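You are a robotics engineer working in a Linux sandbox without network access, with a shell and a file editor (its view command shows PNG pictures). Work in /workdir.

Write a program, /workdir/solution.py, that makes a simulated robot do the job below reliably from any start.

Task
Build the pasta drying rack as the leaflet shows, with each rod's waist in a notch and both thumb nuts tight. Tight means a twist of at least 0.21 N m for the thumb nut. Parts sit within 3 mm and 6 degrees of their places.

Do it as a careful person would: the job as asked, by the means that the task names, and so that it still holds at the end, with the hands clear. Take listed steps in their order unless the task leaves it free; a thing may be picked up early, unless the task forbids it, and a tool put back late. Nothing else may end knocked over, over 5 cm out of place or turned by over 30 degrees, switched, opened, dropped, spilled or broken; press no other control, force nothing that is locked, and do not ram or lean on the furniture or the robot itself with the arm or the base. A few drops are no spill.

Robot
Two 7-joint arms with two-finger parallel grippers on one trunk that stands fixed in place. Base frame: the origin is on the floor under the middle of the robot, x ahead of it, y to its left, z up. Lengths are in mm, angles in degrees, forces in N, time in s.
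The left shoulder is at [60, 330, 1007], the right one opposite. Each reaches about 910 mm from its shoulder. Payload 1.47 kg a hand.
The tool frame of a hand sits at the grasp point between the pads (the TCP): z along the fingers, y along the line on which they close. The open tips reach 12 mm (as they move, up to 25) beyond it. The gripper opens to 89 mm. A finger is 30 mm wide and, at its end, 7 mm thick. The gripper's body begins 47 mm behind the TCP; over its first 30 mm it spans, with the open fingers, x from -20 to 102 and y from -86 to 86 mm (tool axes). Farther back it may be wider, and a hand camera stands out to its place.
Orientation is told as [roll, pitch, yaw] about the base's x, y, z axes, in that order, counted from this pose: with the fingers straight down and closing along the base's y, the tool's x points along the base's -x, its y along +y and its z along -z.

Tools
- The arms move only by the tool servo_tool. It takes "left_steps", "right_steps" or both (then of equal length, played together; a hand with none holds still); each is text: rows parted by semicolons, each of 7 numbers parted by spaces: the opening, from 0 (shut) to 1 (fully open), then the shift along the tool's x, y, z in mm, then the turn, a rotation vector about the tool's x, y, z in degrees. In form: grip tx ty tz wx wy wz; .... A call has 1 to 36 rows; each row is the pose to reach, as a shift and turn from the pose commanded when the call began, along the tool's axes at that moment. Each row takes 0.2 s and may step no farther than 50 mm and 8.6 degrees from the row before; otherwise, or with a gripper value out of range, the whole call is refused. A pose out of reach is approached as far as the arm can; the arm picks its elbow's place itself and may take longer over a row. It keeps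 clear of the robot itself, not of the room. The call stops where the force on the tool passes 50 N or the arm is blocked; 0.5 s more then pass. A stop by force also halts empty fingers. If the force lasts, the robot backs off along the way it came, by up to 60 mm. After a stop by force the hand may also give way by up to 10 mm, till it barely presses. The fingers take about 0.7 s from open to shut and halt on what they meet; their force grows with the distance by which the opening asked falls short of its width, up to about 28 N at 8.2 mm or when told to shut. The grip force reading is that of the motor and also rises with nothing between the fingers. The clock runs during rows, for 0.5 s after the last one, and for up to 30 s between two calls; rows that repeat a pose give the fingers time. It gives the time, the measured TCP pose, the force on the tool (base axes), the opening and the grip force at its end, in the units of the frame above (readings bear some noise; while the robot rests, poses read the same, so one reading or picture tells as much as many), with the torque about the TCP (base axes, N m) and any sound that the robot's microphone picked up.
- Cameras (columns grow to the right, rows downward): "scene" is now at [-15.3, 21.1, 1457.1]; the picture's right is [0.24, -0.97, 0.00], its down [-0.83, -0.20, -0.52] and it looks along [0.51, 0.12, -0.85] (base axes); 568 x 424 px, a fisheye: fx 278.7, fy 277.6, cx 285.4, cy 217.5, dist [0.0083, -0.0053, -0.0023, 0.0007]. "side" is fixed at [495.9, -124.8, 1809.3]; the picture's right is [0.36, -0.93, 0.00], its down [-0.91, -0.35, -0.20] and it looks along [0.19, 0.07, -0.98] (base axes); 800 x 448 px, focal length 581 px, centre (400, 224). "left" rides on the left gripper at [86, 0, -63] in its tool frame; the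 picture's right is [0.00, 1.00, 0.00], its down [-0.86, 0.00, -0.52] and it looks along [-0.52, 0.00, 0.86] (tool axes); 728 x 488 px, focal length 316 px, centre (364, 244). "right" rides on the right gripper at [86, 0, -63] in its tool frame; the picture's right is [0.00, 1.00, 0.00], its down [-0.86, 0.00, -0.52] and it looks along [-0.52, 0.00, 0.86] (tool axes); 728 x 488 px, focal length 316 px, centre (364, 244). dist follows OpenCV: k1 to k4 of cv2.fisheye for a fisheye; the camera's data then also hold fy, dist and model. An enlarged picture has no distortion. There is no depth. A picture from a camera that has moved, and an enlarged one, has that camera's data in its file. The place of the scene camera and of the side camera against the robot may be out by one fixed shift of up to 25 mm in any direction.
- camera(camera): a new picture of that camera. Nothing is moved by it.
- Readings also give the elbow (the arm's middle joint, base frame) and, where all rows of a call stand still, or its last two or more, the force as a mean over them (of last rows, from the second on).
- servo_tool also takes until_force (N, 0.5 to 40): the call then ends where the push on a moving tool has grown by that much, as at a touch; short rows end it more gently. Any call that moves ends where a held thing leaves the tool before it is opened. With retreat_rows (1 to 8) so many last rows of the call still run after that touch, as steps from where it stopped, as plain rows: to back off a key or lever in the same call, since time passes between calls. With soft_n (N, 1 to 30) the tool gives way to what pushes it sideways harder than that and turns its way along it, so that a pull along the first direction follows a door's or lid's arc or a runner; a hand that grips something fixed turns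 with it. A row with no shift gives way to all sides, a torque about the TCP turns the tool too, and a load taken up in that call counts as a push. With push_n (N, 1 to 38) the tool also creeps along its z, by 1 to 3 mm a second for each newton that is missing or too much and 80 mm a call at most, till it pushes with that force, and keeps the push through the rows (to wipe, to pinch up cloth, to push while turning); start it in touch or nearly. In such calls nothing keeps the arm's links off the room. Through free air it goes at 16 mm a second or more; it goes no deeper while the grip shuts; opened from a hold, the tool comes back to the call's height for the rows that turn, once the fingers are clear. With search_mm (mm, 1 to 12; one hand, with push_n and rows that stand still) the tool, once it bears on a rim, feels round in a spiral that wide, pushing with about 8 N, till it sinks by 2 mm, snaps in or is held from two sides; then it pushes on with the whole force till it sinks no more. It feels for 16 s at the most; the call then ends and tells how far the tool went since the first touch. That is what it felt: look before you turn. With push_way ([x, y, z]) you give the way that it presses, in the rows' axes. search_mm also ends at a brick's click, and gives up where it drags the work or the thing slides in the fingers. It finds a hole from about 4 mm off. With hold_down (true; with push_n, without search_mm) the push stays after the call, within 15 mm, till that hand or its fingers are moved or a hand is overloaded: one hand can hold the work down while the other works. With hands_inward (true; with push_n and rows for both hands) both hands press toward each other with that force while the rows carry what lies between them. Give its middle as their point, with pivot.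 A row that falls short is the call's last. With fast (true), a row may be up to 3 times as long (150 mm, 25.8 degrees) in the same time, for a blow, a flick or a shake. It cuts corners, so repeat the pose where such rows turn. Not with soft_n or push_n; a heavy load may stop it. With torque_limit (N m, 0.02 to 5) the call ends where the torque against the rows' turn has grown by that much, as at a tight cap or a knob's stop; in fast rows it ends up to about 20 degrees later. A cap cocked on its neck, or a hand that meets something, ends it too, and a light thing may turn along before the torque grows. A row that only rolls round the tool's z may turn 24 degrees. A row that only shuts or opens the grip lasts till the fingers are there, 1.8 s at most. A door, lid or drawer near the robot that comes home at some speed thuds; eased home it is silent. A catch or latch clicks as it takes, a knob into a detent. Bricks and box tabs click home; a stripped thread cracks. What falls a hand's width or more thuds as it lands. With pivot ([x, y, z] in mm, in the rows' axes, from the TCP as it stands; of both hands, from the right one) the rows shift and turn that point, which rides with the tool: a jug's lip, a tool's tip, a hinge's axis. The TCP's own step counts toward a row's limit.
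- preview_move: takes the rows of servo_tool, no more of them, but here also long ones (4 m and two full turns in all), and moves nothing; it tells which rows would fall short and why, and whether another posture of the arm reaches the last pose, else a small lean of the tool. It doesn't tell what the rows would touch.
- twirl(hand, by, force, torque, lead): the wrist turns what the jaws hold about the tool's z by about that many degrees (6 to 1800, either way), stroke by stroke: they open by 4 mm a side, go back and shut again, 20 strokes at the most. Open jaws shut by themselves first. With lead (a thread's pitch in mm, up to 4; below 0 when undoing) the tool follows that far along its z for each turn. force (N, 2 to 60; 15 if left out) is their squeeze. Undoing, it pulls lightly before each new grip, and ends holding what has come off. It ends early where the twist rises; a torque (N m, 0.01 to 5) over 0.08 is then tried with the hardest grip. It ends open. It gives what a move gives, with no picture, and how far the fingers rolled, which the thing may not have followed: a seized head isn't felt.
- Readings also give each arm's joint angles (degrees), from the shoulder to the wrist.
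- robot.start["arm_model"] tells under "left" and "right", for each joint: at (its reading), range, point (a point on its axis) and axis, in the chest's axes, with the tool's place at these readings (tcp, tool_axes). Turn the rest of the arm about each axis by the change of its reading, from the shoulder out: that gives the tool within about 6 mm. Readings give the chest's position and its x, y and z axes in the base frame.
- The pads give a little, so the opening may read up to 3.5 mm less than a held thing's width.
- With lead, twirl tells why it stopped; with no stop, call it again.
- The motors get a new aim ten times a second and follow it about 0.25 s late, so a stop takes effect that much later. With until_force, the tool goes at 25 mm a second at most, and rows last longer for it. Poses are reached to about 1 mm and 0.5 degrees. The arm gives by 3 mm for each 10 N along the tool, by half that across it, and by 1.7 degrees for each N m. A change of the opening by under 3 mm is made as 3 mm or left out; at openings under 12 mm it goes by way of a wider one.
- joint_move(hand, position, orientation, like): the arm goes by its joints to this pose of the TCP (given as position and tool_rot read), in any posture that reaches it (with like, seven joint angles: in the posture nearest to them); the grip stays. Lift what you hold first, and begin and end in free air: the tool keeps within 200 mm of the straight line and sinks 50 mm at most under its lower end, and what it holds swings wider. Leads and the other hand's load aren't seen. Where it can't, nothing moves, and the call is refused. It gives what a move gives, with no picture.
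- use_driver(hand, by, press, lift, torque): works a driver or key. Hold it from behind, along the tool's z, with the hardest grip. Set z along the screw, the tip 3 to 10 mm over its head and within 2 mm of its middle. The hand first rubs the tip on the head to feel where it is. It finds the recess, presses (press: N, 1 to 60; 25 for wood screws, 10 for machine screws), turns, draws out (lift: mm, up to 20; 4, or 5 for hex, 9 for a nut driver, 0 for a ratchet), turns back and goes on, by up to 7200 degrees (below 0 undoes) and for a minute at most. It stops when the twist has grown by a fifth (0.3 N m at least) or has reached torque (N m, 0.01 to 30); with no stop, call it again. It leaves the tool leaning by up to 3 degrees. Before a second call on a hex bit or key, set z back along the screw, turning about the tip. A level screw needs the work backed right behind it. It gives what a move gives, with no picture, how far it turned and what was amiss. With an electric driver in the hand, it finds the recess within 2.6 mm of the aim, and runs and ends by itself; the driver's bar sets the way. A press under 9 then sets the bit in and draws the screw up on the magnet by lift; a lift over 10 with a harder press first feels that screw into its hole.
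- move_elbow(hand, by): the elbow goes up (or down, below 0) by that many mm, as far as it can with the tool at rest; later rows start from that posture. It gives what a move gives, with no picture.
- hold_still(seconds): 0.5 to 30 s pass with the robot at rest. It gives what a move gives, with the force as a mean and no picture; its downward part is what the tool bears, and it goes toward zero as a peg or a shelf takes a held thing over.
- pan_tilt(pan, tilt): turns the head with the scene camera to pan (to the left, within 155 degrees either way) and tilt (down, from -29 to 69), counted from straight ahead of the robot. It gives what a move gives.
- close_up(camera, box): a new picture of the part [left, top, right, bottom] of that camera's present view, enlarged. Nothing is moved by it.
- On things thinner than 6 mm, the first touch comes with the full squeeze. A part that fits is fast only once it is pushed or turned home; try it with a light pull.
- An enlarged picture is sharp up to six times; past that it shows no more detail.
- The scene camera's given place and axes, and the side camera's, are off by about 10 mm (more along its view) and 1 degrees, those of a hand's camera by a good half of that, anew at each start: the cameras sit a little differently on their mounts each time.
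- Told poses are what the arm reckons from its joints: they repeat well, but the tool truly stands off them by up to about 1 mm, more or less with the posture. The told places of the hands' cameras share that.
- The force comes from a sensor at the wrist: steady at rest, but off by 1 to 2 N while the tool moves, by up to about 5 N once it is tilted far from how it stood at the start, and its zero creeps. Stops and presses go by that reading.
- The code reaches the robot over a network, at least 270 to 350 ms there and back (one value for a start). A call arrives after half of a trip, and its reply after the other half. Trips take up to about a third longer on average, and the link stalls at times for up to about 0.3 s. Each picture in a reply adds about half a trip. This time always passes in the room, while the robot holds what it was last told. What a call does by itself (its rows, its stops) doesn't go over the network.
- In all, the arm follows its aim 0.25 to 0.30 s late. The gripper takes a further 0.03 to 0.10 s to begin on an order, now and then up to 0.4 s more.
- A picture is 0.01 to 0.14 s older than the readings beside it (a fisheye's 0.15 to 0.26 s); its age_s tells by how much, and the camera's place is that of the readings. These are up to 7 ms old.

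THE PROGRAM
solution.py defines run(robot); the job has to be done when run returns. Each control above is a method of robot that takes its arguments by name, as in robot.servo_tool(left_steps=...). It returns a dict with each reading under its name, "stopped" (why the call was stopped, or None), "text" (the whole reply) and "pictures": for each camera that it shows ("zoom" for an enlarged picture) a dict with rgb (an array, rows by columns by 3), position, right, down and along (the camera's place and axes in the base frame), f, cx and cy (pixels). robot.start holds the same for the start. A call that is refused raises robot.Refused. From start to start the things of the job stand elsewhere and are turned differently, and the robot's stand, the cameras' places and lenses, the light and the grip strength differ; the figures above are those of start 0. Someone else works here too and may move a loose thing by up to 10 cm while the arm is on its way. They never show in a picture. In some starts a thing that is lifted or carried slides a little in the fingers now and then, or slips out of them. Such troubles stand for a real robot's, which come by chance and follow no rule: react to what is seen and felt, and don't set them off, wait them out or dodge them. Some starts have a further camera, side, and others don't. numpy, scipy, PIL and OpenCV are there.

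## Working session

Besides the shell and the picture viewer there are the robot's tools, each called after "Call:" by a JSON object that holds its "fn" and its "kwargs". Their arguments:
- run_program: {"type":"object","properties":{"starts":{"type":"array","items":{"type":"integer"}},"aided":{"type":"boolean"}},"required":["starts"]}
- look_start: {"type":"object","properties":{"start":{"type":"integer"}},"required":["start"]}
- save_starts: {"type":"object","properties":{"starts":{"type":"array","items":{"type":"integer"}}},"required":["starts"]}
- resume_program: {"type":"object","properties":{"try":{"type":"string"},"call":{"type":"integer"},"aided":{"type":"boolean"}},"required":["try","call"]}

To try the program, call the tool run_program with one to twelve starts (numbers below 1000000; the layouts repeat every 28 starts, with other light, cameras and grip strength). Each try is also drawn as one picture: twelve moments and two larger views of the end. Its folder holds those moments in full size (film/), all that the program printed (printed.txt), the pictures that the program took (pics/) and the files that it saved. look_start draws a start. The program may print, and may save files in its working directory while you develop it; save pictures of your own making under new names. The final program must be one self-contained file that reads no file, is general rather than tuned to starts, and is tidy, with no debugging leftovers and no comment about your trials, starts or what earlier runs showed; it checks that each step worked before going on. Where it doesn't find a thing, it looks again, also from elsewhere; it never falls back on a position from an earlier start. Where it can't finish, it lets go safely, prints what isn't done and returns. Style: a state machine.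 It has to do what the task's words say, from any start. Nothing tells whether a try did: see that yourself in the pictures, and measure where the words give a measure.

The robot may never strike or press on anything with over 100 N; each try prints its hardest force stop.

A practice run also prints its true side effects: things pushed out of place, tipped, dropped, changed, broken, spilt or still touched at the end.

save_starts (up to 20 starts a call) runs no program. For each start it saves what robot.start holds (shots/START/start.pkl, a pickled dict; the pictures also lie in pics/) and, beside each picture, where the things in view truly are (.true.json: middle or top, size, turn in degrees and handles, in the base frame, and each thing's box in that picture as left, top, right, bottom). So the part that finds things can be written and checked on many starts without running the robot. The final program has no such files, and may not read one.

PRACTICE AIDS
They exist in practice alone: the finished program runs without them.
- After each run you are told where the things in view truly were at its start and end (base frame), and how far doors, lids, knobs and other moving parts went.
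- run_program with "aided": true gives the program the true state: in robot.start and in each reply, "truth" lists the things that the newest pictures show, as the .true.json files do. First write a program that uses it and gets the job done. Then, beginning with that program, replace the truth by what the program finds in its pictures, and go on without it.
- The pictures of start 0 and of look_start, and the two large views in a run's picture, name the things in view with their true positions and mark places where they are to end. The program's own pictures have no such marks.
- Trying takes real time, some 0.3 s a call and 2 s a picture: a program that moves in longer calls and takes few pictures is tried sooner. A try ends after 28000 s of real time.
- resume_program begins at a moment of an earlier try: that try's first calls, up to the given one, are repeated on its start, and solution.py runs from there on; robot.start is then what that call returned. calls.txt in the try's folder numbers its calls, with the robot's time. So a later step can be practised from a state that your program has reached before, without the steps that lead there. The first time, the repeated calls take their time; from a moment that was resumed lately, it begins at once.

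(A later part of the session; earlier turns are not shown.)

```bash
cd /workdir && cat src/d_world.py src/e_arm.py
```

```text
# ================================================================ what is known of the table and the rack

SURE = 0.5      # the likeness from which a thing counts as seen
BERTH, BERTH_SLACK = 602.0, 10.0    # how far ahead the base may stand for an upright hand to reach the studs
ORDER = (POST, BEAM, ROD, RAIL, NUT)
FURNITURE = Boxes.spanning(((470, 1300), (-1100, 800), (0, TABLE_TOP)),        # the table
                           ((935, 1300), (-1100, 800), (TABLE_TOP, 1000)),     # the leaflet at its back
                           ((-200, 150), (-450, 450), (0, 950)),               # the robot's trunk
                           ((-120, 80), (-110, 110), (950, 1560)))             # its head


class Slot:
    """A place in the rack. Its side, or notch, counts along the base toward the robot's left."""

    def __init__(self, shape, offset=0.0):
        self.shape, self.offset, self.thing, self.tight = shape, offset, None, False

    def __str__(self):
        if self.shape is ROD:
            return f"rod {int(np.argmin(np.abs(NOTCHES - self.offset))) + 1}"
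        return {-1: "right ", 0: "", 1: "left "}[np.sign(self.offset)] + self.shape.name

    def done(self):
        return self.thing is not None and (self.tight or self.shape is not NUT)


class World:
    def __init__(self):
        self.base, self.boards, self.loose = None, [], []
        self.slots = ([Slot(POST, STUD_OFFSET), Slot(POST, -STUD_OFFSET), Slot(BEAM)]
                      + [Slot(ROD, offset) for offset in NOTCHES]
                      + [Slot(RAIL), Slot(NUT, -STUD_OFFSET), Slot(NUT, STUD_OFFSET)])
        self.outline = self.room = None

    def built(self, *shapes):
        return [slot.thing for slot in self.slots if slot.thing and (not shapes or slot.shape in shapes)]

    def rack(self):
        return [self.base] + self.built() if self.base else []

    def things(self):
        return self.rack() + self.boards + self.loose

    def others(self, *but):
        return boxes_of(thing for thing in self.things() if thing not in but)

    def obstacles(self, *but):
        return FURNITURE + self.others(*but)

    def open_slots(self):
        """The slots of the leaflet's step that is due."""
        left = [slot for slot in self.slots if not slot.done()]
        return [slot for slot in left if slot.shape is left[0].shape]

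    def missing(self, shape):
        """How many parts of a shape are neither in the rack nor known to lie somewhere."""
        wanted = sum(slot.shape is shape for slot in self.slots)
        return wanted - sum(thing.shape is shape for thing in self.things())

    def stud_tip(self, offset):
        post = next(slot.thing for slot in self.slots if slot.shape is POST and slot.offset == offset)
        return carry(post.pose, STUD_TIP * X)

    def seat(self, slot):
        """Where a slot's part belongs, going by the parts that bear it."""
        if slot.shape is POST:
            return self.base.pose @ frame(Z, X, (slot.offset, 0, BASE.half[2] - MORTISE_DEPTH + POST.half[0]))
        if slot.shape is ROD:
            return self.built(BEAM)[0].pose @ frame(Y, Z, (slot.offset, 0, 5))
        left, right = self.stud_tip(STUD_OFFSET), self.stud_tip(-STUD_OFFSET)
        middle = (left + right) / 2 if slot.shape is not NUT else self.stud_tip(slot.offset)
        below_tips = {BEAM: 30.0, RAIL: 14.0, NUT: -2.0}[slot.shape]
        return frame((left - right) * (1, 1, 0), Z, middle - below_tips * Z)

    def sits(self, slot, pose, seat=None):
        """Whether a part at this pose is in its seat."""
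        seat, own = self.seat(slot) if seat is None else seat, 2 if slot.shape is NUT else 0
        slant = abs(wrap(angle_between(axis(pose, own), axis(seat, own)), 360 if slot.shape in (POST, NUT) else 180))
        off = place(pose) - place(seat)
        return length(off[:2]) < 2.8 and -4.5 < off[2] < 3.0 and slant < 4

    def put_in(self, slot, thing):
        self.loose.remove(thing)
        slot.thing = thing

    def bearers(self, slot):
        """The parts that show where a slot is."""
        return {POST: [self.base], BEAM: self.built(POST), NUT: self.built(RAIL)}.get(slot.shape, self.built(BEAM))

    def marks(self, slot):
        """The spots to look at for a slot: its mortise, its notch or its studs, each as a few points round it."""
        if slot.shape is POST:
            middles = [carry(self.base.pose, np.array([slot.offset, 0, BASE.half[2]]))]
        elif slot.shape is ROD:
            middles = [place(self.seat(slot)) + 5 * Z]
        else:
            offsets = [slot.offset] if slot.shape is NUT else [-STUD_OFFSET, STUD_OFFSET]
            middles = [self.stud_tip(offset) - (40 if slot.shape is BEAM else 8) * Z for offset in offsets]
        square = np.array(list(product((-12, 0, 12), (-12, 0, 12), [1])))
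        return [middle + square @ self.base.pose[:3, :3].T for middle in middles]

    def is_berthed(self):
        return self.base.pose[0, 3] < BERTH + BERTH_SLACK

    def ground(self, points):
        """The height of the table or the board under each point."""
        boxes = boxes_of(self.boards)
        local = np.einsum("nji,nmj->nmi", boxes.poses[:, :3, :3], points - place(boxes.poses)[:, None])
        under = (np.abs(local[..., :2]) < boxes.halves[:, None, :2]).all(2)
        return np.max(under * (place(boxes.poses) + boxes.halves)[:, 2:], 0, initial=TABLE_TOP)

    def rack_zone(self):
        """The room that the base needs to come to its berth, and the hands need round it."""
        x, y, _ = place(self.base.pose)
        zone = Boxes.spanning(((-145, 145), (-80, 80), (-14, 200))).at(self.base.pose)
        if not self.is_berthed():
            zone += Boxes.spanning(((BERTH - 90, x + 90), (y - 160, y + 160), (TABLE_TOP, TABLE_TOP + 60)))
        return zone

    def move_rack(self, move):
        for thing in self.rack():
            thing.pose = move @ thing.pose

    def place_rack(self, views, bearers, reach):
        """Takes the rack's pose from views of some of its parts. What stands on the base may also sway a little."""
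        height = 1.5 if len(views) > 1 else 0.1
        self.move_rack(fit(views, self.rack(), (reach, reach, height, .01, .01, reach / 4), reach=reach))
        top = self.built(BEAM, ROD, RAIL, NUT)
        if top:
            sway = fit(views, top, (2, 2, 1, .1, .1, 1), self.others(*top), 3)
            for thing in self.built():
                thing.pose = sway @ thing.pose
        for post in self.built(POST):
            if not top:
                foot = shift(carry(post.pose, -POST.half[0] * X))
                post.pose = fit(views, [post], (.4, .4, 1, .7, .7, 2), self.others(post), 3, foot) @ post.pose
            end = Thing(STUD_END, post.pose @ shift(STUD_TIP * X))
            post.pose = fit(views, [end], (.6, .6, .2, .001, .001, .001), self.others(post), 1.5) @ post.pose
        if min(likeness(views, thing, self.others(thing)) for thing in bearers) < SURE * 0.8:
            raise Setback(f"the {bearers[0].shape.name} is not where it was seen")

    # ---- reading a survey

    def read_table(self, chart):
        """The outline of the table top."""
        grey, _ = chart.layer("table", TABLE_TOP)
        grey = cv2.morphologyEx((grey > 0.6).astype(np.uint8), cv2.MORPH_OPEN, np.ones((5, 5)))
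        count, labels, stats, _ = cv2.connectedComponentsWithStats(grey)
        patches = [label for label in range(1, count) if stats[label, cv2.CC_STAT_AREA] > 4000]
        if not patches:
            raise Setback("the table is not in view")
        self.outline = np.zeros_like(grey)
        cv2.fillConvexPoly(self.outline, cv2.convexHull(cv2.findNonZero(np.isin(labels, patches).astype(np.uint8))), 1)

    def read_room(self, chart):
        """How far each spot of the table is from its edge and from things that are no part of the job."""
        grey, shown = chart.layer("table", TABLE_TOP, self.others().grown(8))
        foreign = cv2.morphologyEx(((grey < 0.3) & shown).astype(np.uint8), cv2.MORPH_OPEN, np.ones((11, 11)))
        free = np.pad((self.outline > foreign).astype(np.uint8), 1)
        self.room = cv2.distanceTransform(free, cv2.DIST_L2, 5)[1:-1, 1:-1] * Chart.CELL

    def room_at(self, points):
        cells = (points[..., :2] - Chart.POINTS[0, 0, :2]) / Chart.CELL
        return sample(self.room, cells.reshape(1, -1, 2)[..., ::-1]).reshape(points.shape[:-1])

    def find(self, chart, shape, count, heights):
        """Up to so many things of a shape that the chart shows and that are not yet known."""
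        region = (cv2.dilate(self.outline, np.ones((15, 15))) if shape is NUT else self.outline) > 0
        found = []
        for height in heights:
            if len(found) == count:
                break
            known, trials = self.others() + boxes_of(found), []
            in_the_way = self.others(self.base, *self.boards) + boxes_of(found)
            for pose in chart.candidates(shape, height, in_the_way, region, count + 3):
                if shape is POST:
                    pose = max((pose, pose @ turn(Z, 180)), key=lambda p: stud_contrast(chart.views, p))
                ways = turn(X, [0, 90, 180, 270]) if shape is BEAM else [SAME]
                for way in ways:
                    thing = Thing(shape, pose @ way)
                    trials.append(((locate_nut if shape is NUT else locate)(chart.views, thing, known), thing))
            for score, thing in sorted(trials, key=lambda trial: -trial[0]):
                apart = thing.boxes().gap(FURNITURE + self.others(*self.boards) + boxes_of(found)) > -5
                if score > SURE and apart and len(found) < count:
                    found.append(thing)
        return found

    def read_rack(self, chart):
        """Finds the base, and keeps of the rack what is still in its place on it."""
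        views, before = chart.views, self.base
        if before:
            self.move_rack(fit(views, self.rack(), (10, 10, .5, .01, .01, 3), reach=10))
        if not before or likeness(views, before, self.others(before)) < SURE:
            self.base = None
            found = self.find(chart, BASE, 1, [TABLE_TOP + 2 * BASE.half[2] - 4])
            self.base = before
            if not found:
                return False
            pose = found[0].pose @ turn(Z, 0 if found[0].pose[1, 0] > 0 else 180)
            self.base = before or Thing(BASE, pose)
            self.move_rack(pose @ inverse(self.base.pose))
        for slot in reversed(self.slots):
            borne = self.built(*ORDER[ORDER.index(slot.shape) + 1:]) if slot.shape in (POST, BEAM) else ()
            if slot.thing and not borne and not slot.tight and not self.holds(slot, views):
                slot.thing = None
        return True

    def holds(self, slot, views):
        """Whether the views show a slot's part in its seat. Its pose is taken from them if so."""
        trial = Thing(slot.shape, slot.thing.pose)
        others = self.others(slot.thing)
        trial.pose = tidied(trial.shape, fit(views, [trial], (3, 3, 3, 2, 2, 2), others, 4) @ trial.pose)
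        if likeness(views, trial, others) < SURE * 0.7 or not self.sits(slot, trial.pose):
            return False
        slot.thing.pose = trial.pose
        return True

    def read(self, views):
        """Takes stock of the rack, the boards and all loose parts. Tells whether it has found them all."""
        chart, former = Chart(views), self.boards
        if self.outline is None:
            self.read_table(chart)
        self.boards, self.loose = [], []
        if not self.read_rack(chart):
            self.boards = former
            return False
        heights = [TABLE_TOP + above for above in (32, 12)] + [place(t.pose)[2] + 18 for t in self.built(BEAM)]
        for shape in (BEAM, RAIL, POST, ROD):
            self.loose += self.find(chart, shape, self.missing(shape), heights)
        self.read_boards(chart, former)
        self.loose += self.find(chart, NUT, self.missing(NUT), [TABLE_TOP + 18] + heights)
        self.read_room(chart)
        return not any(map(self.missing, ORDER))

    def read_boards(self, chart, former):
        boards = self.find(chart, FRAME_BOARD, 2, [TABLE_TOP + 8])
        marks = [t for t in former if t.shape is ROD_BOARD] or [t for t in self.loose if t.shape is ROD]
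        for board in boards:
            board.pose = frame(axis(board.pose, 0) * (1, 1, 0), Z, place(board.pose) * (1, 1, 0) + (TABLE_TOP + 6) * Z)
            if marks and np.median([length(place(mark.pose) - place(board.pose)) for mark in marks]) < 200:
                board.shape = ROD_BOARD
        self.boards = boards + [old for old in former if all(old.shape is not new.shape for new in boards)]


# ================================================================ the arms

UPPER_ARM, FOREARM, FOREARM_KINK, WRIST_LENGTH, WRIST_OFFSET = 297.7, 351.1, 12.7, 246.8, 76.0
POINTING_DOWN = np.diag([1.0, -1.0, -1.0, 1.0])     # with the camera toward +x
TOLD_ZERO = np.diag([-1.0, 1.0, -1.0, 1.0])         # the pose from which the robot counts roll, pitch and yaw
TRAVEL_GAPS = (32.0, 14.0)     # the room that a path leaves: the first if it can


def aimed(position, heading=0.0, lean=0.0, toward=None):
    """A tool pose with the camera on the side of a heading, leaning out of the vertical toward a bearing."""
    toward = heading if toward is None else toward
    return shift(position) @ turn(axis(turn(Z, toward), 1), -lean) @ turn(Z, heading) @ POINTING_DOWN


def backed(pose, distance):
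    return pose @ shift(np.multiply.outer(distance, -Z))


def raised(pose, height):
    return shift(np.multiply.outer(height, Z)) @ pose


def links(starts, ends, half):
    along = unit(ends - starts)
    side = unit(np.cross(along, Z + 0.01 * X))
    poses = shift((starts + ends) / 2)
    poses[:, :3, :3] = np.stack([along, side, np.cross(along, side)], 2)
    return Boxes(poses, np.outer(length(ends - starts) / 2, X) + half)


class Posture:
    """How an arm with its elbow up stands for each of some tool poses."""

    def __init__(self, shoulder, poses):
        tool = axis(poses, 2)
        self.wrist = self.flange = place(poses) - WRIST_LENGTH * tool
        for _ in range(4):
            self.stretch = length(self.wrist - shoulder)
            out = unit(self.wrist - shoulder)
            ahead = np.minimum((UPPER_ARM ** 2 - FOREARM ** 2 + self.stretch ** 2) / (2 * self.stretch), UPPER_ARM)
            rise = np.sqrt(np.maximum(UPPER_ARM ** 2 - ahead ** 2, 0))
            self.elbow = shoulder + ahead[:, None] * out + rise[:, None] * across(Z, out)
            line = unit(self.wrist - self.elbow)
            back = np.cross(line, unit(np.cross(Z, out)))
            self.forearm = unit(line - np.tan(np.radians(FOREARM_KINK)) * back)
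            side = across(self.forearm, tool)
            self.wrist = self.flange - WRIST_OFFSET * side
        self.twist = angle_between(across(tool, self.forearm), -back)
        self.bend = angle_between(tool, self.forearm)
< truncated lines 296-419 >
...135)
            needed = np.minimum(gap, np.minimum(ends[0] - 1 + gap / 8 * gone, ends[1] - 1 + gap / 8 * gone[::-1]))
            if not awkward[3:].any() and (self.clearance(poses, obstacles, load=self.load()) >= needed).all():
                yield self.sweep(keys, 40, 7)[1:]

    # ---- moving

    def move(self, control, **arguments):
        """Calls a control after which the arm aims at where it is."""
        reply = self.link.call(control, hand=self.side, **arguments)
        self.aim = self.pose()
        return reply

    def rows(self, poses):
        steps = inverse(self.aim) @ poses
        return "; ".join(" ".join(f"{value:.3f}" for value in (self.opening / FULL_OPENING, *move, *turning))
                         for move, turning in zip(place(steps), rotation_vector(steps)))

    def play(self, poses, **options):
        """Plays poses as rows in one call. Raises a setback if the load is lost or the arm runs into something."""
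        reply = self.link.call("servo_tool", **{f"{self.side}_steps": self.rows(np.array(poses))}, **options)
        # The arm comes to rest within a millimetre of its aim, or else gives way to a load, or else has a new aim.
        if self.is_at(poses[-1], 2.0, 1.2) and not reply["stopped"]:
            self.aim = between(poses[-1], self.pose(), 0.3)
        else:
            loaded = length(np.array(self.reading("force"))) > 3
            self.aim = poses[-1] if loaded and not reply["stopped"] and not options else self.pose()
        if self.held:
            self.held.pose = self.pose() @ self.hold
            if self.reading("gripper_width") < self.held_width - 4 or "held thing" in (reply["stopped"] or ""):
                lost, self.held = self.held, None
                raise Setback(f"the {lost.shape.name} slipped out of the fingers")
        if reply["stopped"] and not options:
            raise Setback(f"the {self.side} arm was stopped: {reply['stopped']}")
        return reply

    def follow(self, poses):
        """Plays a path of any length, and lets the arm come to rest at its end."""
        poses = np.concatenate([poses, poses[-1:]])
        while len(poses):
            turned = length(rotation_vector(inverse(self.aim) @ poses[:36]))
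            count = max(1, int(np.sum(np.maximum.accumulate(turned) < 100)))
            self.play(poses[:count])
            poses = poses[count:]
            if len(poses) and not self.is_at(poses[0], 48, 8.4):
                raise Setback(f"the {self.side} arm fell short of its path")

    def is_at(self, pose, distance, angle):
        error = inverse(self.pose()) @ pose
        return length(place(error)) < distance and length(rotation_vector(error)) < angle

    def line(self, goal, step):
        """The poses on the straight way from here to a pose nearby."""
        change = inverse(self.aim) @ goal
        count = int(np.ceil(max(length(place(change)) / step, length(rotation_vector(change)) / 6, 1)))
        return between(self.aim, goal, np.arange(1, count + 1)[:, None] / count)

    def go(self, goal, step=25):
        self.follow(self.line(goal, step))

    def line_up(self, goal, points, way):
        """Goes to a pose, and tries again till some points of the tool are well in line for a move along a way."""
        for slack in (0.4, 0.5, 0.6, 0.7, 0.8, 1.0, 2.0):
            self.go(goal)
            misses = carry(self.pose(), points) - carry(goal, points)
            if length(np.cross(misses, way)).max() < slack:
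                return
        raise Setback(f"the {self.side} arm does not reach its aim")

    def feel(self, goal, way, force):
        """Goes along a way as far as a pose, unless the tool touches something first. Tells how far short it ended."""
        distance = dot(place(goal) - place(self.aim), way)
        self.play(self.line(shift(distance * way) @ self.aim, max(4, distance / 35)), until_force=force)
        return float(dot(place(goal) - place(self.pose()), way))

    def height_over(self, pose):
        return float(self.pose()[2, 3] - pose[2, 3])

    def search(self, force):
        """Bears down, and feels round for the hole that the load has missed."""
        self.play([self.aim] * 5, push_n=force, push_way=(-Z @ self.pose()[:3, :3]).tolist(), search_mm=4)

    def withdraw(self):
        """Backs away along the fingers, as far as is easy."""
        poses = backed(self.aim, np.array([70.0, 50.0, 38.0]))
        easy = np.isfinite(self.strain(poses)) & (self.clearance(poses, self.surroundings()) > 4)
        self.go(poses[easy][0] if easy.any() else backed(self.aim, 28), 12)

    def back_off(self):
        """Gets clear of whatever the hand or its load is near."""
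        if self.clearance(self.pose(), self.surroundings(), load=self.load())[0] > 25:
            return
        if self.held:
            self.go(raised(self.aim, 45), 8)
        else:
            self.set_opening(max(self.opening, self.reading("gripper_width") + 6))
            self.withdraw()

    def let_go(self):
        """Lowers what the hand holds onto the roomiest spot, as it lay before, and opens the fingers there."""
        if not self.held:
            return
        spots = np.array(list(product((600, 660), self.sign * np.arange(100, 650, 50), [0])))
        poses = shift(spots + (TABLE_TOP + 160) * Z - place(self.taken_at)) @ self.taken_at
        room = np.minimum(self.clearance(raised(poses, -90), self.surroundings(), load=self.load()), 30)
        with suppress(Setback):
            self.travel(poses[np.argmax(room + self.world.room_at(spots) / 4 - self.strain(poses))])
        self.feel(shift(TABLE_TOP * Z), -Z, 4)
        self.set_opening(self.held_width + 20)
        self.withdraw()

    def reaches(self, poses):
        sparse = np.concatenate([poses[:-1:len(poses) // 34 + 1], poses[-1:]])
        reply = self.link.call("preview_move", **{f"{self.side}_steps": self.rows(sparse)})
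        return "every row is in reach" in reply["text"]

    def travel(self, goal):
        self.other.park()
        if not self.is_at(goal, 1.2, 0.7):
            self.raise_elbow()
            self.go_round(goal)

    def raise_elbow(self):
        """Over many moves the elbow drifts aside, while paths are planned for an elbow that is up."""
        drift = Posture(self.shoulder, self.pose()[None]).elbow[0] - self.reading("elbow")
        if length(drift) > 60:
            with suppress(Setback):
                self.move("move_elbow", by=float(abs(drift[2]) + 20))

    def go_round(self, goal, may_unwind=True):
        """Goes to a pose by a free path, by way of a fresh posture if the present one does not lead there."""
        for poses in islice(self.routes(goal), 3):
            if self.reaches(poses):
                self.follow(poses)
                if not self.is_at(goal, 8, 3):
                    raise Setback(f"the {self.side} arm fell short of its aim")
                return
        if not may_unwind:
            raise Setback(f"the {self.side} arm finds no way")
        self.unwind()
        self.go_round(goal, False)

    def homes(self):
        """Poses to wait in, in front of the table and well to the arm's own side."""
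        return [aimed((x, self.sign * y, z), self.sign * 20, 15) for x, y, z in
                ((420, 540, 1060), (400, 460, 1100), (450, 600, 1100))]

    def is_parked(self):
        return any(self.is_at(home, 30, 15) for home in self.homes())

    def is_natural(self):
        joints = self.joints()
        return abs(joints[4]) < 75 and joints[5] > 0 and abs(joints[2]) < 45

    def park(self):
        if not self.is_parked():
            self.go_round(self.homes()[0])
        if not self.is_natural():
            self.unwind()

    def unwind(self):
        """Takes the natural posture, by the joints. They swing wide, so first the arm leaves the table."""
        if place(self.pose())[0] > 480 and self.world.base:
            aside = self.pose()
            aside[:3, 3] = place(self.homes()[0])
            for goal in (self.homes()[0], aside):
                poses = next(self.routes(goal), None)
                if poses is not None and self.reaches(poses):
                    self.follow(poses)
                    break
        for home in self.homes():
            angles = Rotation.from_matrix((home @ TOLD_ZERO)[:3, :3]).as_euler("xyz", degrees=True)
            like = self.mirror * (bearing(place(home) - self.shoulder), -10, 0, 135, 0, 25, 0)
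            try:
                self.move("joint_move", position=place(home).tolist(), orientation=angles.tolist(), like=like.tolist())
            except Setback:
                continue
            if self.is_parked():
                return
        raise Setback(f"the {self.side} arm cannot take its natural posture")

    # ---- the fingers

    def set_opening(self, opening):
        self.held, self.opening = None, min(opening, FULL_OPENING)
        if abs(self.reading("gripper_width") - self.opening) > 1.5:
            self.play([self.aim] * 2)

    def close_on(self, thing, width, grasp):
        """Shuts the fingers, and checks by their opening that they hold the thing."""
        self.set_opening(0.0)
        self.held_width = self.reading("gripper_width")
        if abs(self.held_width - width) > 3.5:
            raise Setback(f"the fingers did not close on the {thing.shape.name} as they should")
        # The pads centre and square the thing between them, and leave the rest of its pose as it was.
        off = inverse(self.pose()) @ thing.pose @ grasp
        self.hold = shift(place(off) * (1, 0, 1)) @ spin(rotation_vector(off) * Y) @ inverse(grasp)
        self.held, self.taken_at = thing, self.pose()

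    def twirl(self, degrees, torque, lead):
        """Turns what is between the fingers, and ends with them open. Tells whether the torque was reached."""
        reply = self.move("twirl", by=degrees, force=15, torque=torque, lead=lead)
        self.held, self.opening = None, self.reading("gripper_width")
        return "rose to the torque" in (reply["stopped"] or "")

    def check_hold(self, view):
        """Takes from a view how the load sits in the fingers, in which it may have slid or swung."""
        pads = self.pose() @ shift((fingertip(self.held_width) - 6) * Z)
        trials, others = [], self.world.others(self.held)
        for slide, swing in product((0, -10, 10), (0, -8, 8)):
            trial = Thing(self.held.shape, nudge(pads, (slide, 0, 0, 0, swing, 0)) @ self.pose() @ self.hold)
            trial.pose = fit([view], [trial], (5, .4, 1, .3, 3, .3), others, 4, pads) @ trial.pose
            trials.append((agreement(view, trial, others) - 0.05 * bool(slide or swing), trial))
        best = max(trials, key=lambda trial: trial[0])[1]
        if likeness([view], best, others) < SURE * 0.7:
            raise Setback(f"the {self.held.shape.name} does not show in the fingers as it should")
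        self.held.pose, self.hold = best.pose, inverse(self.pose()) @ best.pose

    # ---- the camera

    def picture(self):
        self.link.call("hold_still", seconds=0.5)
        return self.link.call("camera", camera=self.side)["pictures"][self.side]

    def view(self, picture, pose, opening):
        return View(picture, pose @ self.mount, self.white, (finger_boxes(opening) + body_boxes(opening)).at(pose))

    def look(self):
        return self.view(self.picture(), self.pose(), self.reading("gripper_width"))

    def scan(self, spots):
        """Views straight down from some spots. The first scan also tells the camera's white and its true mount."""
        shots = []
        for x, y, heading in spots:
            turned = aimed((0, 0, 0), heading, 31)
            poses = shift(np.array([(x, y, z) for z in (1100, 1160, 1220)]) - place(turned @ self.mount)) @ turned
            free = np.isfinite(self.strain(poses)) & (self.clearance(poses, self.surroundings(), FULL_OPENING) > 25)
            if free.any():
                self.travel(poses[free][0])
                self.set_opening(FULL_OPENING)
                shots.append((self.picture(), self.pose()))
        if self.white is None and shots:
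            pictures = [picture for picture, _ in shots]
            self.mount, self.white = camera_mount(pictures, table_colour(pictures)), table_colour(pictures)
        return [self.view(picture, pose, FULL_OPENING) for picture, pose in shots]

    def viewpoints(self, points, distance, count, like=None, ignoring=()):
        """Tool poses from which the camera sees some points, from above and from different sides."""
        like = self.pose() if like is None else like
        middle = points.mean(0)
        outward = bearing(middle - self.shoulder)
        turns = np.array([like] + [aimed((0, 0, 0), outward + heading, lean, outward)
                                   for heading, lean in product((0, -45, 45, -90, 90), (15, 31, 45))])
        turns[:, :3, 3] = 0
        rays = unit(np.array(list(product((0, -0.25, 0.25, -0.5, 0.5), (-0.5, -0.25, 0, 0.15), [1]))))
        ranges = distance * np.array([1, 1.3, 1.7, 2.2])
        turned, ray, far = np.array(list(product(*map(range, (len(turns), len(rays), len(ranges)))))).T
        cameras = turns[turned] @ self.mount
        sights = np.einsum("nij,nj->ni", cameras[:, :3, :3], rays[ray])
        poses = shift(middle - ranges[far, None] * sights - place(cameras)) @ turns[turned]
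        costs = (0.5 * self.strain(poses) + 0.5 * far + (turned > 0) * 0.5 + angle_between(sights, -Z) / 40
                 + length(rotation_vector(inverse(like) @ turns))[turned] / 150)
        obstacles, hiding, chosen = self.surroundings(), self.world.others(self.held, *ignoring).grown(-1), []
        own = finger_boxes(self.reading("gripper_width")) + body_boxes(FULL_OPENING) + (self.load() or Boxes())
        for _ in range(400):
            i = int(np.argmin(costs))
            if len(chosen) == count or not np.isfinite(costs[i]):
                break
            costs[i], camera = np.inf, poses[i] @ self.mount
            local = carry(inverse(camera), points)
            seen = (np.abs(local[:, :2]) < local[:, 2:] * (1.05, 0.68)).all(1)
            seen &= ~(own.at(poses[i]) + hiding).hide(place(camera), points)
            if seen.mean() > 0.7 and self.clearance(poses[i], obstacles, load=self.load())[0] > 20:
                chosen.append(poses[i])
                costs[angle_between(sights, sights[i]) < 24] = np.inf
        return chosen

    def look_at(self, points, distance, count, like=None, ignoring=()):
        """Views of some points. In each, what the hand holds counts as being in the way."""
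        views = []
        for pose in self.viewpoints(points, distance, count, like, ignoring):
            self.travel(pose)
            views.append(self.look())
            if self.held:
                views[-1].in_the_way += self.held.boxes().grown(2)
        if not views:
            raise Setback(f"the {self.side} arm finds no place to look from")
        return views
```

```bash
cd /workdir && sed -n 48,178p src/e_arm.py
```

```text
            side = across(self.forearm, tool)
            self.wrist = self.flange - WRIST_OFFSET * side
        self.twist = angle_between(across(tool, self.forearm), -back)
        self.bend = angle_between(tool, self.forearm)
        self.roll = -np.degrees(np.arctan2(dot(side, axis(poses, 1)), dot(side, axis(poses, 0))))

    def strain(self, limit):
        """How near each pose is to what the arm cannot do: nothing for an easy one, infinite beyond it."""
        shares = np.array([(self.stretch - 590) / 52, (400 - self.stretch) / 130, (30 - self.bend) / 22,
                           (self.twist - 70) / 55, (np.abs(self.roll) - 90) / 65])
        return np.where(shares.max(0) > limit, np.inf, np.sum(np.maximum(shares, 0) ** 2, 0))

    def boxes(self):
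        return [links(self.wrist, self.flange, 50), links(self.wrist - 340 * self.forearm, self.wrist, (0, 45, 45))]


class Link:
    """The robot, and its latest readings."""

    def __init__(self, robot):
        self.robot, self.readings = robot, robot.start

    def call(self, control, **arguments):
        try:
            reply = getattr(self.robot, control)(**arguments)
        except self.robot.Refused as refusal:
            raise Setback(f"the robot refused {control}: {refusal}") from refusal
        if "left_position" in reply:
            self.readings = reply
        return reply


class Arm:
    def __init__(self, link, world, side):
        self.link, self.world, self.side = link, world, side
        self.sign = 1 if side == "left" else -1
        self.shoulder = np.array(link.readings["chest position"]) + (60, 330 * self.sign, 0)
        self.mirror = np.resize((-self.sign, 1), 7)     # makes both arms count their joints alike
        self.other = None
        self.mount, self.white = CAMERA_MOUNT, None
        self.opening = FULL_OPENING     # as asked of the gripper
        self.held = self.hold = None    # the thing in the fingers, and its pose in the tool frame
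        self.held_width = 0.0
        self.aim = self.taken_at = self.pose()      # the pose last commanded, and the one of the last grip

    def reading(self, name):
        return self.link.readings[f"{self.side}_{name}"]

    def pose(self):
        pose = shift(self.reading("position"))
        pose[:3, :3] = Rotation.from_euler("xyz", self.reading("tool_rot"), degrees=True).as_matrix()
        return pose @ TOLD_ZERO

    def joints(self):
        return self.mirror * self.reading("joint angles")

    # ---- reach and room

    def strain(self, poses, limit=1.0):
        return Posture(self.shoulder, np.reshape(poses, (-1, 4, 4))).strain(limit).reshape(np.shape(poses)[:-2])

    def pieces(self, poses, opening):
        """The boxes of the arm at these poses, each with a margin for how roughly it is known."""
        hand = finger_boxes(opening) + (body_boxes(opening) + CAMERA_BOX).grown(3)
        return [hand.at(poses)] + [boxes.grown(8) for boxes in Posture(self.shoulder, poses).boxes()]

    def clearance(self, poses, obstacles, opening=None, load=None):
        """The gap that the arm, with a load given as boxes in the tool frame, leaves at each pose."""
        poses = np.reshape(poses, (-1, 4, 4))
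        pieces = self.pieces(poses, self.reading("gripper_width") if opening is None else opening)
        pieces += [load.at(poses)] if load else []
        return np.min([piece.gaps(obstacles).reshape(len(poses), -1).min(1) for piece in pieces], 0)

    def load(self):
        return self.held.shape.boxes.at(self.hold) if self.held else None

    def surroundings(self):
        other = self.other.pieces(self.other.pose()[None], FULL_OPENING)
        return sum(other, self.world.obstacles(self.held))

    # ---- paths

    def key(self, pose, roll=None):
        """A pose as position, tilt and heading, such that a straight line between two keys never overwinds
        the wrist."""
        tool = axis(pose, 2)
        tilt = unit(np.cross(-Z, tool)) * angle_between(-Z, tool)
        heading = bearing(axis(spin(-tilt) @ pose, 0))
        roll = Posture(self.shoulder, pose[None]).roll[0] if roll is None else roll
        return np.r_[place(pose), tilt[:2], wrap(heading + roll) - roll]

    @staticmethod
    def sweep(keys, step, angle):
        """The poses along straight lines between keys."""
        line = [keys[:1]]
        for start, end in zip(keys[:-1], keys[1:]):
            change = end - start
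            count = max(length(change[:3]) / step, (length(change[3:5]) + abs(change[5])) / angle, 1e-9)
            line.append(np.linspace(start, end, int(np.ceil(count)) + 1)[1:])
        line = np.vstack(line)
        return shift(line[:, :3]) @ spin(line[:, 3:] * (1, 1, 0)) @ turn(Z, line[:, 5]) @ POINTING_DOWN

    def detours(self, start, goal):
        """Ways from one key to another, the shortest first: straight, over things, and round their near side."""
        ways = [[start, goal]]
        for height, nearest, drawn_in in product((0, 860, 930, 1000, 1060, 1120), (2000, 520, 400, 330), (0, 1)):
            first, second = start.copy(), goal.copy()
            for via in (first, second):
                via[0], via[2] = min(via[0], nearest), max(via[2], height)
            ways += [[start, first, second, goal], [start, first, goal], [start, second, goal]] * (1 - drawn_in)
            if drawn_in and nearest < 2000:
                above = [np.r_[end[:2], via[2], end[3:]] for end, via in ((start, first), (goal, second))]
                ways += [[start, above[0], first, second, goal], [start, first, second, above[1], goal]]
        dice = np.random.default_rng(0)
        for _ in range(150):
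            vias = np.linspace(start, goal, 4)[1:3] + dice.normal(size=(2, 6)) * (110, 110, 110, 20, 20, 20)
            ways.append([start, *(vias + (-60, 0, 70, 0, 0, 0)), goal])
        return sorted(map(np.array, ways), key=lambda keys: length(np.diff(keys, axis=0)).sum() + 30 * len(keys))

    def routes(self, goal):
        """Paths from here to a pose on which the arm and its load keep clear of everything known."""
        here, obstacles = self.pose(), self.surroundings()
        ends = self.clearance([here, goal], obstacles, load=self.load())
        for gap, keys in product(TRAVEL_GAPS, self.detours(self.key(here, self.joints()[6]), self.key(goal))):
            poses = self.sweep(keys, 20, 4)
            posture = Posture(self.shoulder, poses)
            gone = np.arange(len(poses))
            awkward = (posture.stretch > 644) | (posture.stretch < 260) | (posture.bend < 6) | (posture.twist > 135)
            needed = np.minimum(gap, np.minimum(ends[0] - 1 + gap / 8 * gone, ends[1] - 1 + gap / 8 * gone[::-1]))
            if not awkward[3:].any() and (self.clearance(poses, obstacles, load=self.load()) >= needed).all():
                yield self.sweep(keys, 40, 7)[1:]
```

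```bash
cd /workdir && cat src/f_plan.py
```

```text
# ================================================================ planning

HOVER, NEAR = 75.0, 30.0    # how far back along the tool a hand looks at a part before it takes it
LIFT = 30.0
HOOK_DEPTH = 23.0           # how far the fingertips reach down behind the base
ARM_GIVE = 6.0              # how far the base lags behind the hand that draws it
NUT_RUN = 6.0               # how far a nut runs down its stud


def bar_grasp(width, lean, along, over):
    """The tool's pose on a long part, with the lowest corner of its fingertips so far beyond the part's axis."""
    rise = FINGER_HALF * abs(np.sin(np.radians(lean))) - over
    return aimed((along, 0, rise), 0, lean) @ shift(-fingertip(width) * Z)


def nut_grasp(lean, aside, depth, skew=0):
    """The tool's pose on a nut whose middle lies so far aside on the pads and so deep between them."""
    return aimed((0, 0, 0), 0, lean) @ turn(X, skew) @ shift((-aside, 0, depth - fingertip(27)))


class Handling:
    """How a kind of part is gripped and put in.

    Each grasp comes with a cost. The fitting ones keep the part's joint in the camera's view; the rough ones
    only serve to lay it down anew. The part is lowered into its seat from entry above it until it bears so hard.
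    Its joints lie so far along it.
    """

    def __init__(self, width, opening, release, entry, force, joints, fitting, rough):
        self.width, self.opening, self.release, self.entry, self.force = width, opening, release, entry, force
        self.joints = np.outer(joints, X)
        self.grasps, self.costs = map(np.array, zip(*fitting, *rough))
        self.fitting = np.arange(len(self.grasps)) < len(fitting)


def rough_grasps(width, over, alongs, ends=(0,)):
    return [(turn(Z, end) @ bar_grasp(width, lean, along, over), 0.3 + abs(lean) / 150 + abs(along) / 150)
            for end, lean, along in product(ends, (-25, 0, 20, 35, 50), alongs)]


def rough_nut_grasps():
    pads = ((0, 4), (0, 7), (-7, 4), (7, 4), (-12, 3), (12, 3), (-10, 7), (10, 7))
    square = [(nut_grasp(lean, aside, depth), 0.3 + abs(aside) / 40 + (7 - depth) / 30)
              for lean, (aside, depth) in product(range(-165, 181, 15), pads)]
    skewed = [(nut_grasp(up + lean, aside, depth, skew), 1.0 + abs(skew) / 30 + abs(aside) / 40)
              for (up, depth), lean, aside, skew in product(((0, 1), (180, -2)), (-20, 0, 20), (-7, 0, 7),
                                                            (-20, -12, 12, 20))]
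    return square + skewed


HANDLING = {
    POST: Handling(22, 38, 44, 34, 6, [-POST.half[0]],
                   [(bar_grasp(22, lean, along + 0.7 * lean, over), abs(lean) / 40 + along / 100 + (11 - over) / 20)
                    for lean, along, over in product((-20, -10, 0, 10), (24, 40), (11, 8))],
                   rough_grasps(22, 7, (-50, 0, 50), (0, 180))),
    BEAM: Handling(30, 44, 46, 50, 5, [-STUD_OFFSET, STUD_OFFSET],
                   [(bar_grasp(30, lean, 36 - lean, over), abs(lean - 10) / 50 + (7 - over) / 20)
                    for lean, over in product((0, 10, 20, 30), (7, 4))],
                   rough_grasps(30, 5, (-60, 0, 60))),
    ROD: Handling(11.5, 23, 18.5, 22, 2.5, [0],
                  [(bar_grasp(11.5, lean, along, over), abs(lean - 20) / 50 + abs(along + 45) / 60 + (8 - over) / 15)
                   for lean, along, over in product((10, 20, 30), (-55, -45, -36), (8, 6, 4))],
                  rough_grasps(11.5, 4, (-95, -45, 45, 95))),
    RAIL: Handling(26, 40, 42, 30, 5, [-STUD_OFFSET, STUD_OFFSET],
                   [(bar_grasp(26, lean, 36 - lean, 3), abs(lean - 10) / 50) for lean in (0, 10, 20, 30)],
                   rough_grasps(26, 3, (-60, 0, 60))),
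    NUT: Handling(27, 39, 39, 12, 3, [0], [(nut_grasp(0, 0, 5.8), 0)], rough_nut_grasps()),
}


def ways_to_lie(thing):
    """For each way that a part may be laid on a spot: its pose there, and the poses from which it settles into it.

    A nut that is upside down is turned over by way of its rim.
    """
    shape, upright = thing.shape, thing.pose[2, 2]
    if shape is not NUT:
        ways = turn(Z, np.arange(0, 360 if shape is POST else 180, 30)) @ shift(shape.half[2] * Z)
        return [(way, [way]) for way in ways]
    yaws, flat, upside_down = turn(Z, np.arange(0, 360, 45)), shift(10 * Z), shift(6 * Z) @ turn(Y, 180)
    on_rim, nearly_on_rim = shift(14 * Z) @ turn(Y, 90), shift(14.8 * Z) @ turn(Y, 100)
    ways = [(flat, [flat, *(yaws @ shift(12.5 * Z) @ turn(Y, 25))] if upright < 0.95 else [flat])]
    ways += [(yaw @ on_rim, [yaw @ on_rim, yaw @ nearly_on_rim]) for yaw in yaws if upright < 0.5]
    return ways + [(upside_down, [upside_down])] * int(upright < -0.5)


class Move:
    """A part for an arm to take by a grasp, and to bring to a slot or else to lay down at a pose."""

    def __init__(self, arm, thing, grasp, slot=None, pose=None):
        self.arm, self.thing, self.grasp, self.slot, self.pose = arm, thing, grasp, slot, pose
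        self.handling = HANDLING[thing.shape]


class Planner:
    def __init__(self, world, arms):
        self.world, self.arms = world, arms

    def start_of(self, slot):
        """Where a slot's part is when the hand has put it in."""
        return raised(self.world.seat(slot), NUT_RUN if slot.shape is NUT else 0.0)

    # ---- grasps

    def holds_at(self, arm, thing, pose, grasps, seating=False, slack=0.0):
        """For each grasp, the cost and the tool pose of the best way to hold a part that is at a pose."""
        handling, obstacles = HANDLING[thing.shape], self.world.obstacles(thing)
        opening, lift = (handling.release, handling.entry) if seating else (handling.opening, LIFT)
        tools = pose @ thing.shape.symmetries @ grasps[:, None]
        costs = np.where(tools[..., 2, 2] < (0.3 if seating else -0.3), 0.0, np.inf)
        for back, up, gap in ((0, 0, 0.5), (NEAR if seating else HOVER, 0, 4), (NEAR / 2, 0, 0.5), (0, lift, 0.5)):
            probes, live = raised(backed(tools, back), up), np.isfinite(costs)
            costs[live] += arm.strain(probes[live], 1 + slack / 25) / 3
            live = np.isfinite(costs)
            if live.any():
                room = arm.clearance(probes[live], obstacles, opening) - gap
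                costs[live] += np.where(room < -slack, np.inf, 0.2 * ramp(room, 3, 0))
        if thing.shape is ROD:
            costs += np.abs(tools[..., 2, 1])
        best = np.arange(len(grasps)), costs.argmin(1)
        return costs[best], tools[best]

    def tool_at(self, move, pose=None):
        """The tool's pose for a move: to take its part at a pose, or else to bring it to its end as it is held."""
        grasp, seating = move.grasp, False
        if pose is None:
            grasp, seating = inverse(move.arm.hold), move.slot is not None
            pose = self.start_of(move.slot) if seating else move.pose
        costs, tools = self.holds_at(move.arm, move.thing, pose, grasp[None], seating, slack=2.0)
        if not np.isfinite(costs[0]):
            raise Setback(f"the hand has no room or reach for the {move.thing.shape.name}")
        return tools[0]

    def access(self, thing, pose, wanted, seating=False):
        """The costs of holding a part at a pose, by arm and grasp, for the wanted ones of them."""
        costs, grasps = np.full(wanted.shape, np.inf), HANDLING[thing.shape].grasps
        for row, arm, chosen in zip(costs, self.arms, wanted):
            if chosen.any():
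                row[chosen] = self.holds_at(arm, thing, pose, grasps[chosen], seating)[0]
        return costs

    def pickup(self, thing, wanted):
        """The costs of taking a part from where it lies. An arm that is already at work comes cheaper."""
        above = thing.shape.boxes.grown(-2).at(raised(thing.pose, np.array([8.0, 20.0])))
        buried = above.gap(boxes_of(other for other in self.world.loose if other is not thing)) < 0
        waiting = np.array([[0.3 * arm.is_parked()] for arm in self.arms])
        return self.access(thing, thing.pose, wanted & (not buried)) + waiting

    # ---- places to lay a part down

    def spots(self, thing):
        """Free, level places for a part, well apart: each as the ways in which the part can lie there."""
        world = self.world
        points = np.array(list(product(np.arange(560, 800, 20.0), np.arange(-700, 450, 20.0), [0])))
        points = points[world.room_at(points) > 30]
        points[:, 2] = world.ground(points)
        crowd = boxes_of(other for other in world.loose if other is not thing) + world.rack_zone()
        room = Boxes(shift(points), np.ones_like(points)).gaps(crowd.grown(25))
        worth = room + np.minimum(world.room_at(points), 70) / 2 - np.abs(points[:, 0] - 640) / 8
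        points = list(points[np.argsort(-worth)][np.sort(-worth) < 0])
        on_rail = [carry(rail.pose, np.array([x, 0, RAIL.half[2]])) for rail in world.built(RAIL) for x in (-45, 45)]
        taken, spots = [], []
        for point in on_rail * (thing.shape is NUT) + points:
            if len(taken) < 14 and all(length(point - other) > 85 for other in taken):
                ways = [(shift(point) @ rest, shift(point) @ np.array(releases))
                        for rest, releases in ways_to_lie(thing)]
                if point[2] > TABLE_TOP + 100:
                    ways = [(ways[0][0], ways[0][1][:1])]
                else:
                    ways = [way for way in ways if self.can_lie(thing.shape, way[0], crowd)]
                taken += [point] * bool(ways)
                spots += ways
        return spots

    def can_lie(self, shape, pose, crowd):
        world, boxes = self.world, shape.boxes.at(pose)
        outline = carry(pose, np.array(list(product(np.linspace(-1, 1, 41), (-1, 0, 1), (-1, 1)))) * (shape.half + 6))
        ground = world.ground(outline)
        level = np.ptp(ground) < 1 and abs(ground[0] - boxes.corners()[..., 2].min()) < 1
        return level and world.room_at(outline).min() > 8 and boxes.gap(crowd) > 20

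    # ---- moves

    def choose(self, thing, costs, slot=None, poses=None):
        arm, grasp = np.unravel_index(np.argmin(costs), costs.shape)
        if not np.isfinite(costs[arm, grasp]):
            return None
        pose = None if slot else poses[arm, grasp]
        return Move(self.arms[arm], thing, HANDLING[thing.shape].grasps[grasp], slot, pose)

    def by_way_of(self, thing, spots, wanted):
        """The least costs, by arm and grasp, of laying a part down on a spot and going on from there."""
        best, poses = np.full(wanted.shape, np.inf), np.zeros(wanted.shape + (4, 4))
        for onward, releases in spots:
            for index, release in enumerate(releases):
                costs = self.access(thing, release, wanted) + HANDLING[thing.shape].costs + onward
                costs += 0.5 * bool(index) + 1.5 * (release[2, 3] > TABLE_TOP + 100)
                poses[costs < best] = release
                best = np.minimum(best, costs)
        return best, poses

    def restage(self, thing, to_go):
        """The first of up to four moves that lay a part down anew, till it can be held by a grasp in to_go."""
        everything = np.ones(to_go.shape, bool)
        here, spots = self.pickup(thing, everything), self.spots(thing)
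        for _ in range(4 if np.isfinite(here).any() else 0):
            onward = [(self.access(thing, rest, np.isfinite(to_go)) + to_go).min() for rest, _ in spots]
            useful = [(onward[i] + 1, spots[i][1]) for i in np.argsort(onward)[:24] if np.isfinite(onward[i])]
            costs, poses = self.by_way_of(thing, useful, np.isfinite(here))
            if np.isfinite(costs).any():
                return self.choose(thing, here + costs, poses=poses)
            to_go = self.by_way_of(thing, useful, everything)[0]
        return None

    def fitting_costs(self, thing, slot=None):
        handling = HANDLING[thing.shape]
        wanted = np.tile(handling.fitting, (len(self.arms), 1))
        if slot is None:
            return np.where(wanted, handling.costs, np.inf)
        return self.access(thing, self.start_of(slot), wanted, seating=True) + handling.costs

    def direct(self, thing, slot):
        to_go = self.fitting_costs(thing, slot)
        return self.choose(thing, self.pickup(thing, np.isfinite(to_go)) + to_go, slot)

    def fill(self, slots):
        """The next move toward filling the first of these slots, with the part farthest to the right if it can."""
        things = sorted((t for t in self.world.loose if t.shape is slots[0].shape), key=lambda t: t.pose[1, 3])
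        moves = chain((self.direct(thing, slots[0]) for thing in things),
                      (self.restage(thing, self.fitting_costs(thing, slots[0])) for thing in things))
        return next(filter(None, moves), None)

    def clear(self, zone):
        """The next move that takes a loose part out of a zone."""
        things = [thing for thing in self.world.loose if thing.boxes().gap(zone) < 0]
        return next(filter(None, (self.restage(thing, self.fitting_costs(thing)) for thing in things)), None)

    def lay_down(self, arm):
        """A move that lays down what an arm holds, as it holds it."""
        thing, grasp = arm.held, inverse(arm.hold)
        poses = [releases[0] for _, releases in self.spots(thing)]
        costs = [self.holds_at(arm, thing, pose, grasp[None])[0][0] + length(place(pose) - place(thing.pose)) / 400
                 for pose in poses]
        if not np.isfinite(costs).any():
            return None
        return Move(arm, thing, grasp, pose=poses[int(np.argmin(costs))])

    # ---- drawing the base within reach

    def base_track(self):
        """The poses by which the base slides to its berth, keeping as clear of the boards as it can."""
        base, boards = self.world.base, boxes_of(self.world.boards)
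        yaw, shares = bearing(axis(base.pose, 0)), np.linspace(0, 1, 21)
        best, track = -np.inf, None
        for aside, turned in product(range(-25, 26, 5), range(-8, 9, 2)):
            way = np.array([BERTH - ARM_GIVE - base.pose[0, 3], aside, 0])
            poses = shift(place(base.pose) + np.outer(shares, way)) @ turn(Z, yaw + shares * turned)
            gaps = BASE.boxes.at(poses).gaps(boards)
            worth = (np.minimum(gaps, 8).mean() + min(gaps.min(), 8)
                     - abs(aside) / 12 - abs(turned) / 5 - abs(yaw + turned - 90) / 4)
            if worth > best:
                best, track = worth, poses
        return track

    def hook(self):
        """The arm, and its poses along the track, with the backs of its open fingers behind the base's far edge."""
        edges = self.base_track() @ frame(-Y, Z, (0, -BASE.half[1], BASE.half[2]))
        obstacles, best, choice = self.world.obstacles(self.world.base), np.inf, None
        for arm, first, last in product(self.arms, range(26, 55, 4), range(14, 39, 4)):
            leans = np.linspace(first, last, len(edges))
            sunk = HOOK_DEPTH / np.cos(np.radians(leans)) - fingertip(FULL_OPENING)
            tools = edges @ turn(Y, -leans) @ POINTING_DOWN @ shift(FINGER_HALF * X + np.outer(sunk, Z))
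            cost = arm.strain(tools).max() + abs(first - last) / 100
            if cost < best and arm.clearance(tools[:2], obstacles, FULL_OPENING).min() > 3:
                best, choice = cost, (arm, tools)
        if not choice:
            raise Setback("no hand reaches behind the base")
        return choice
```

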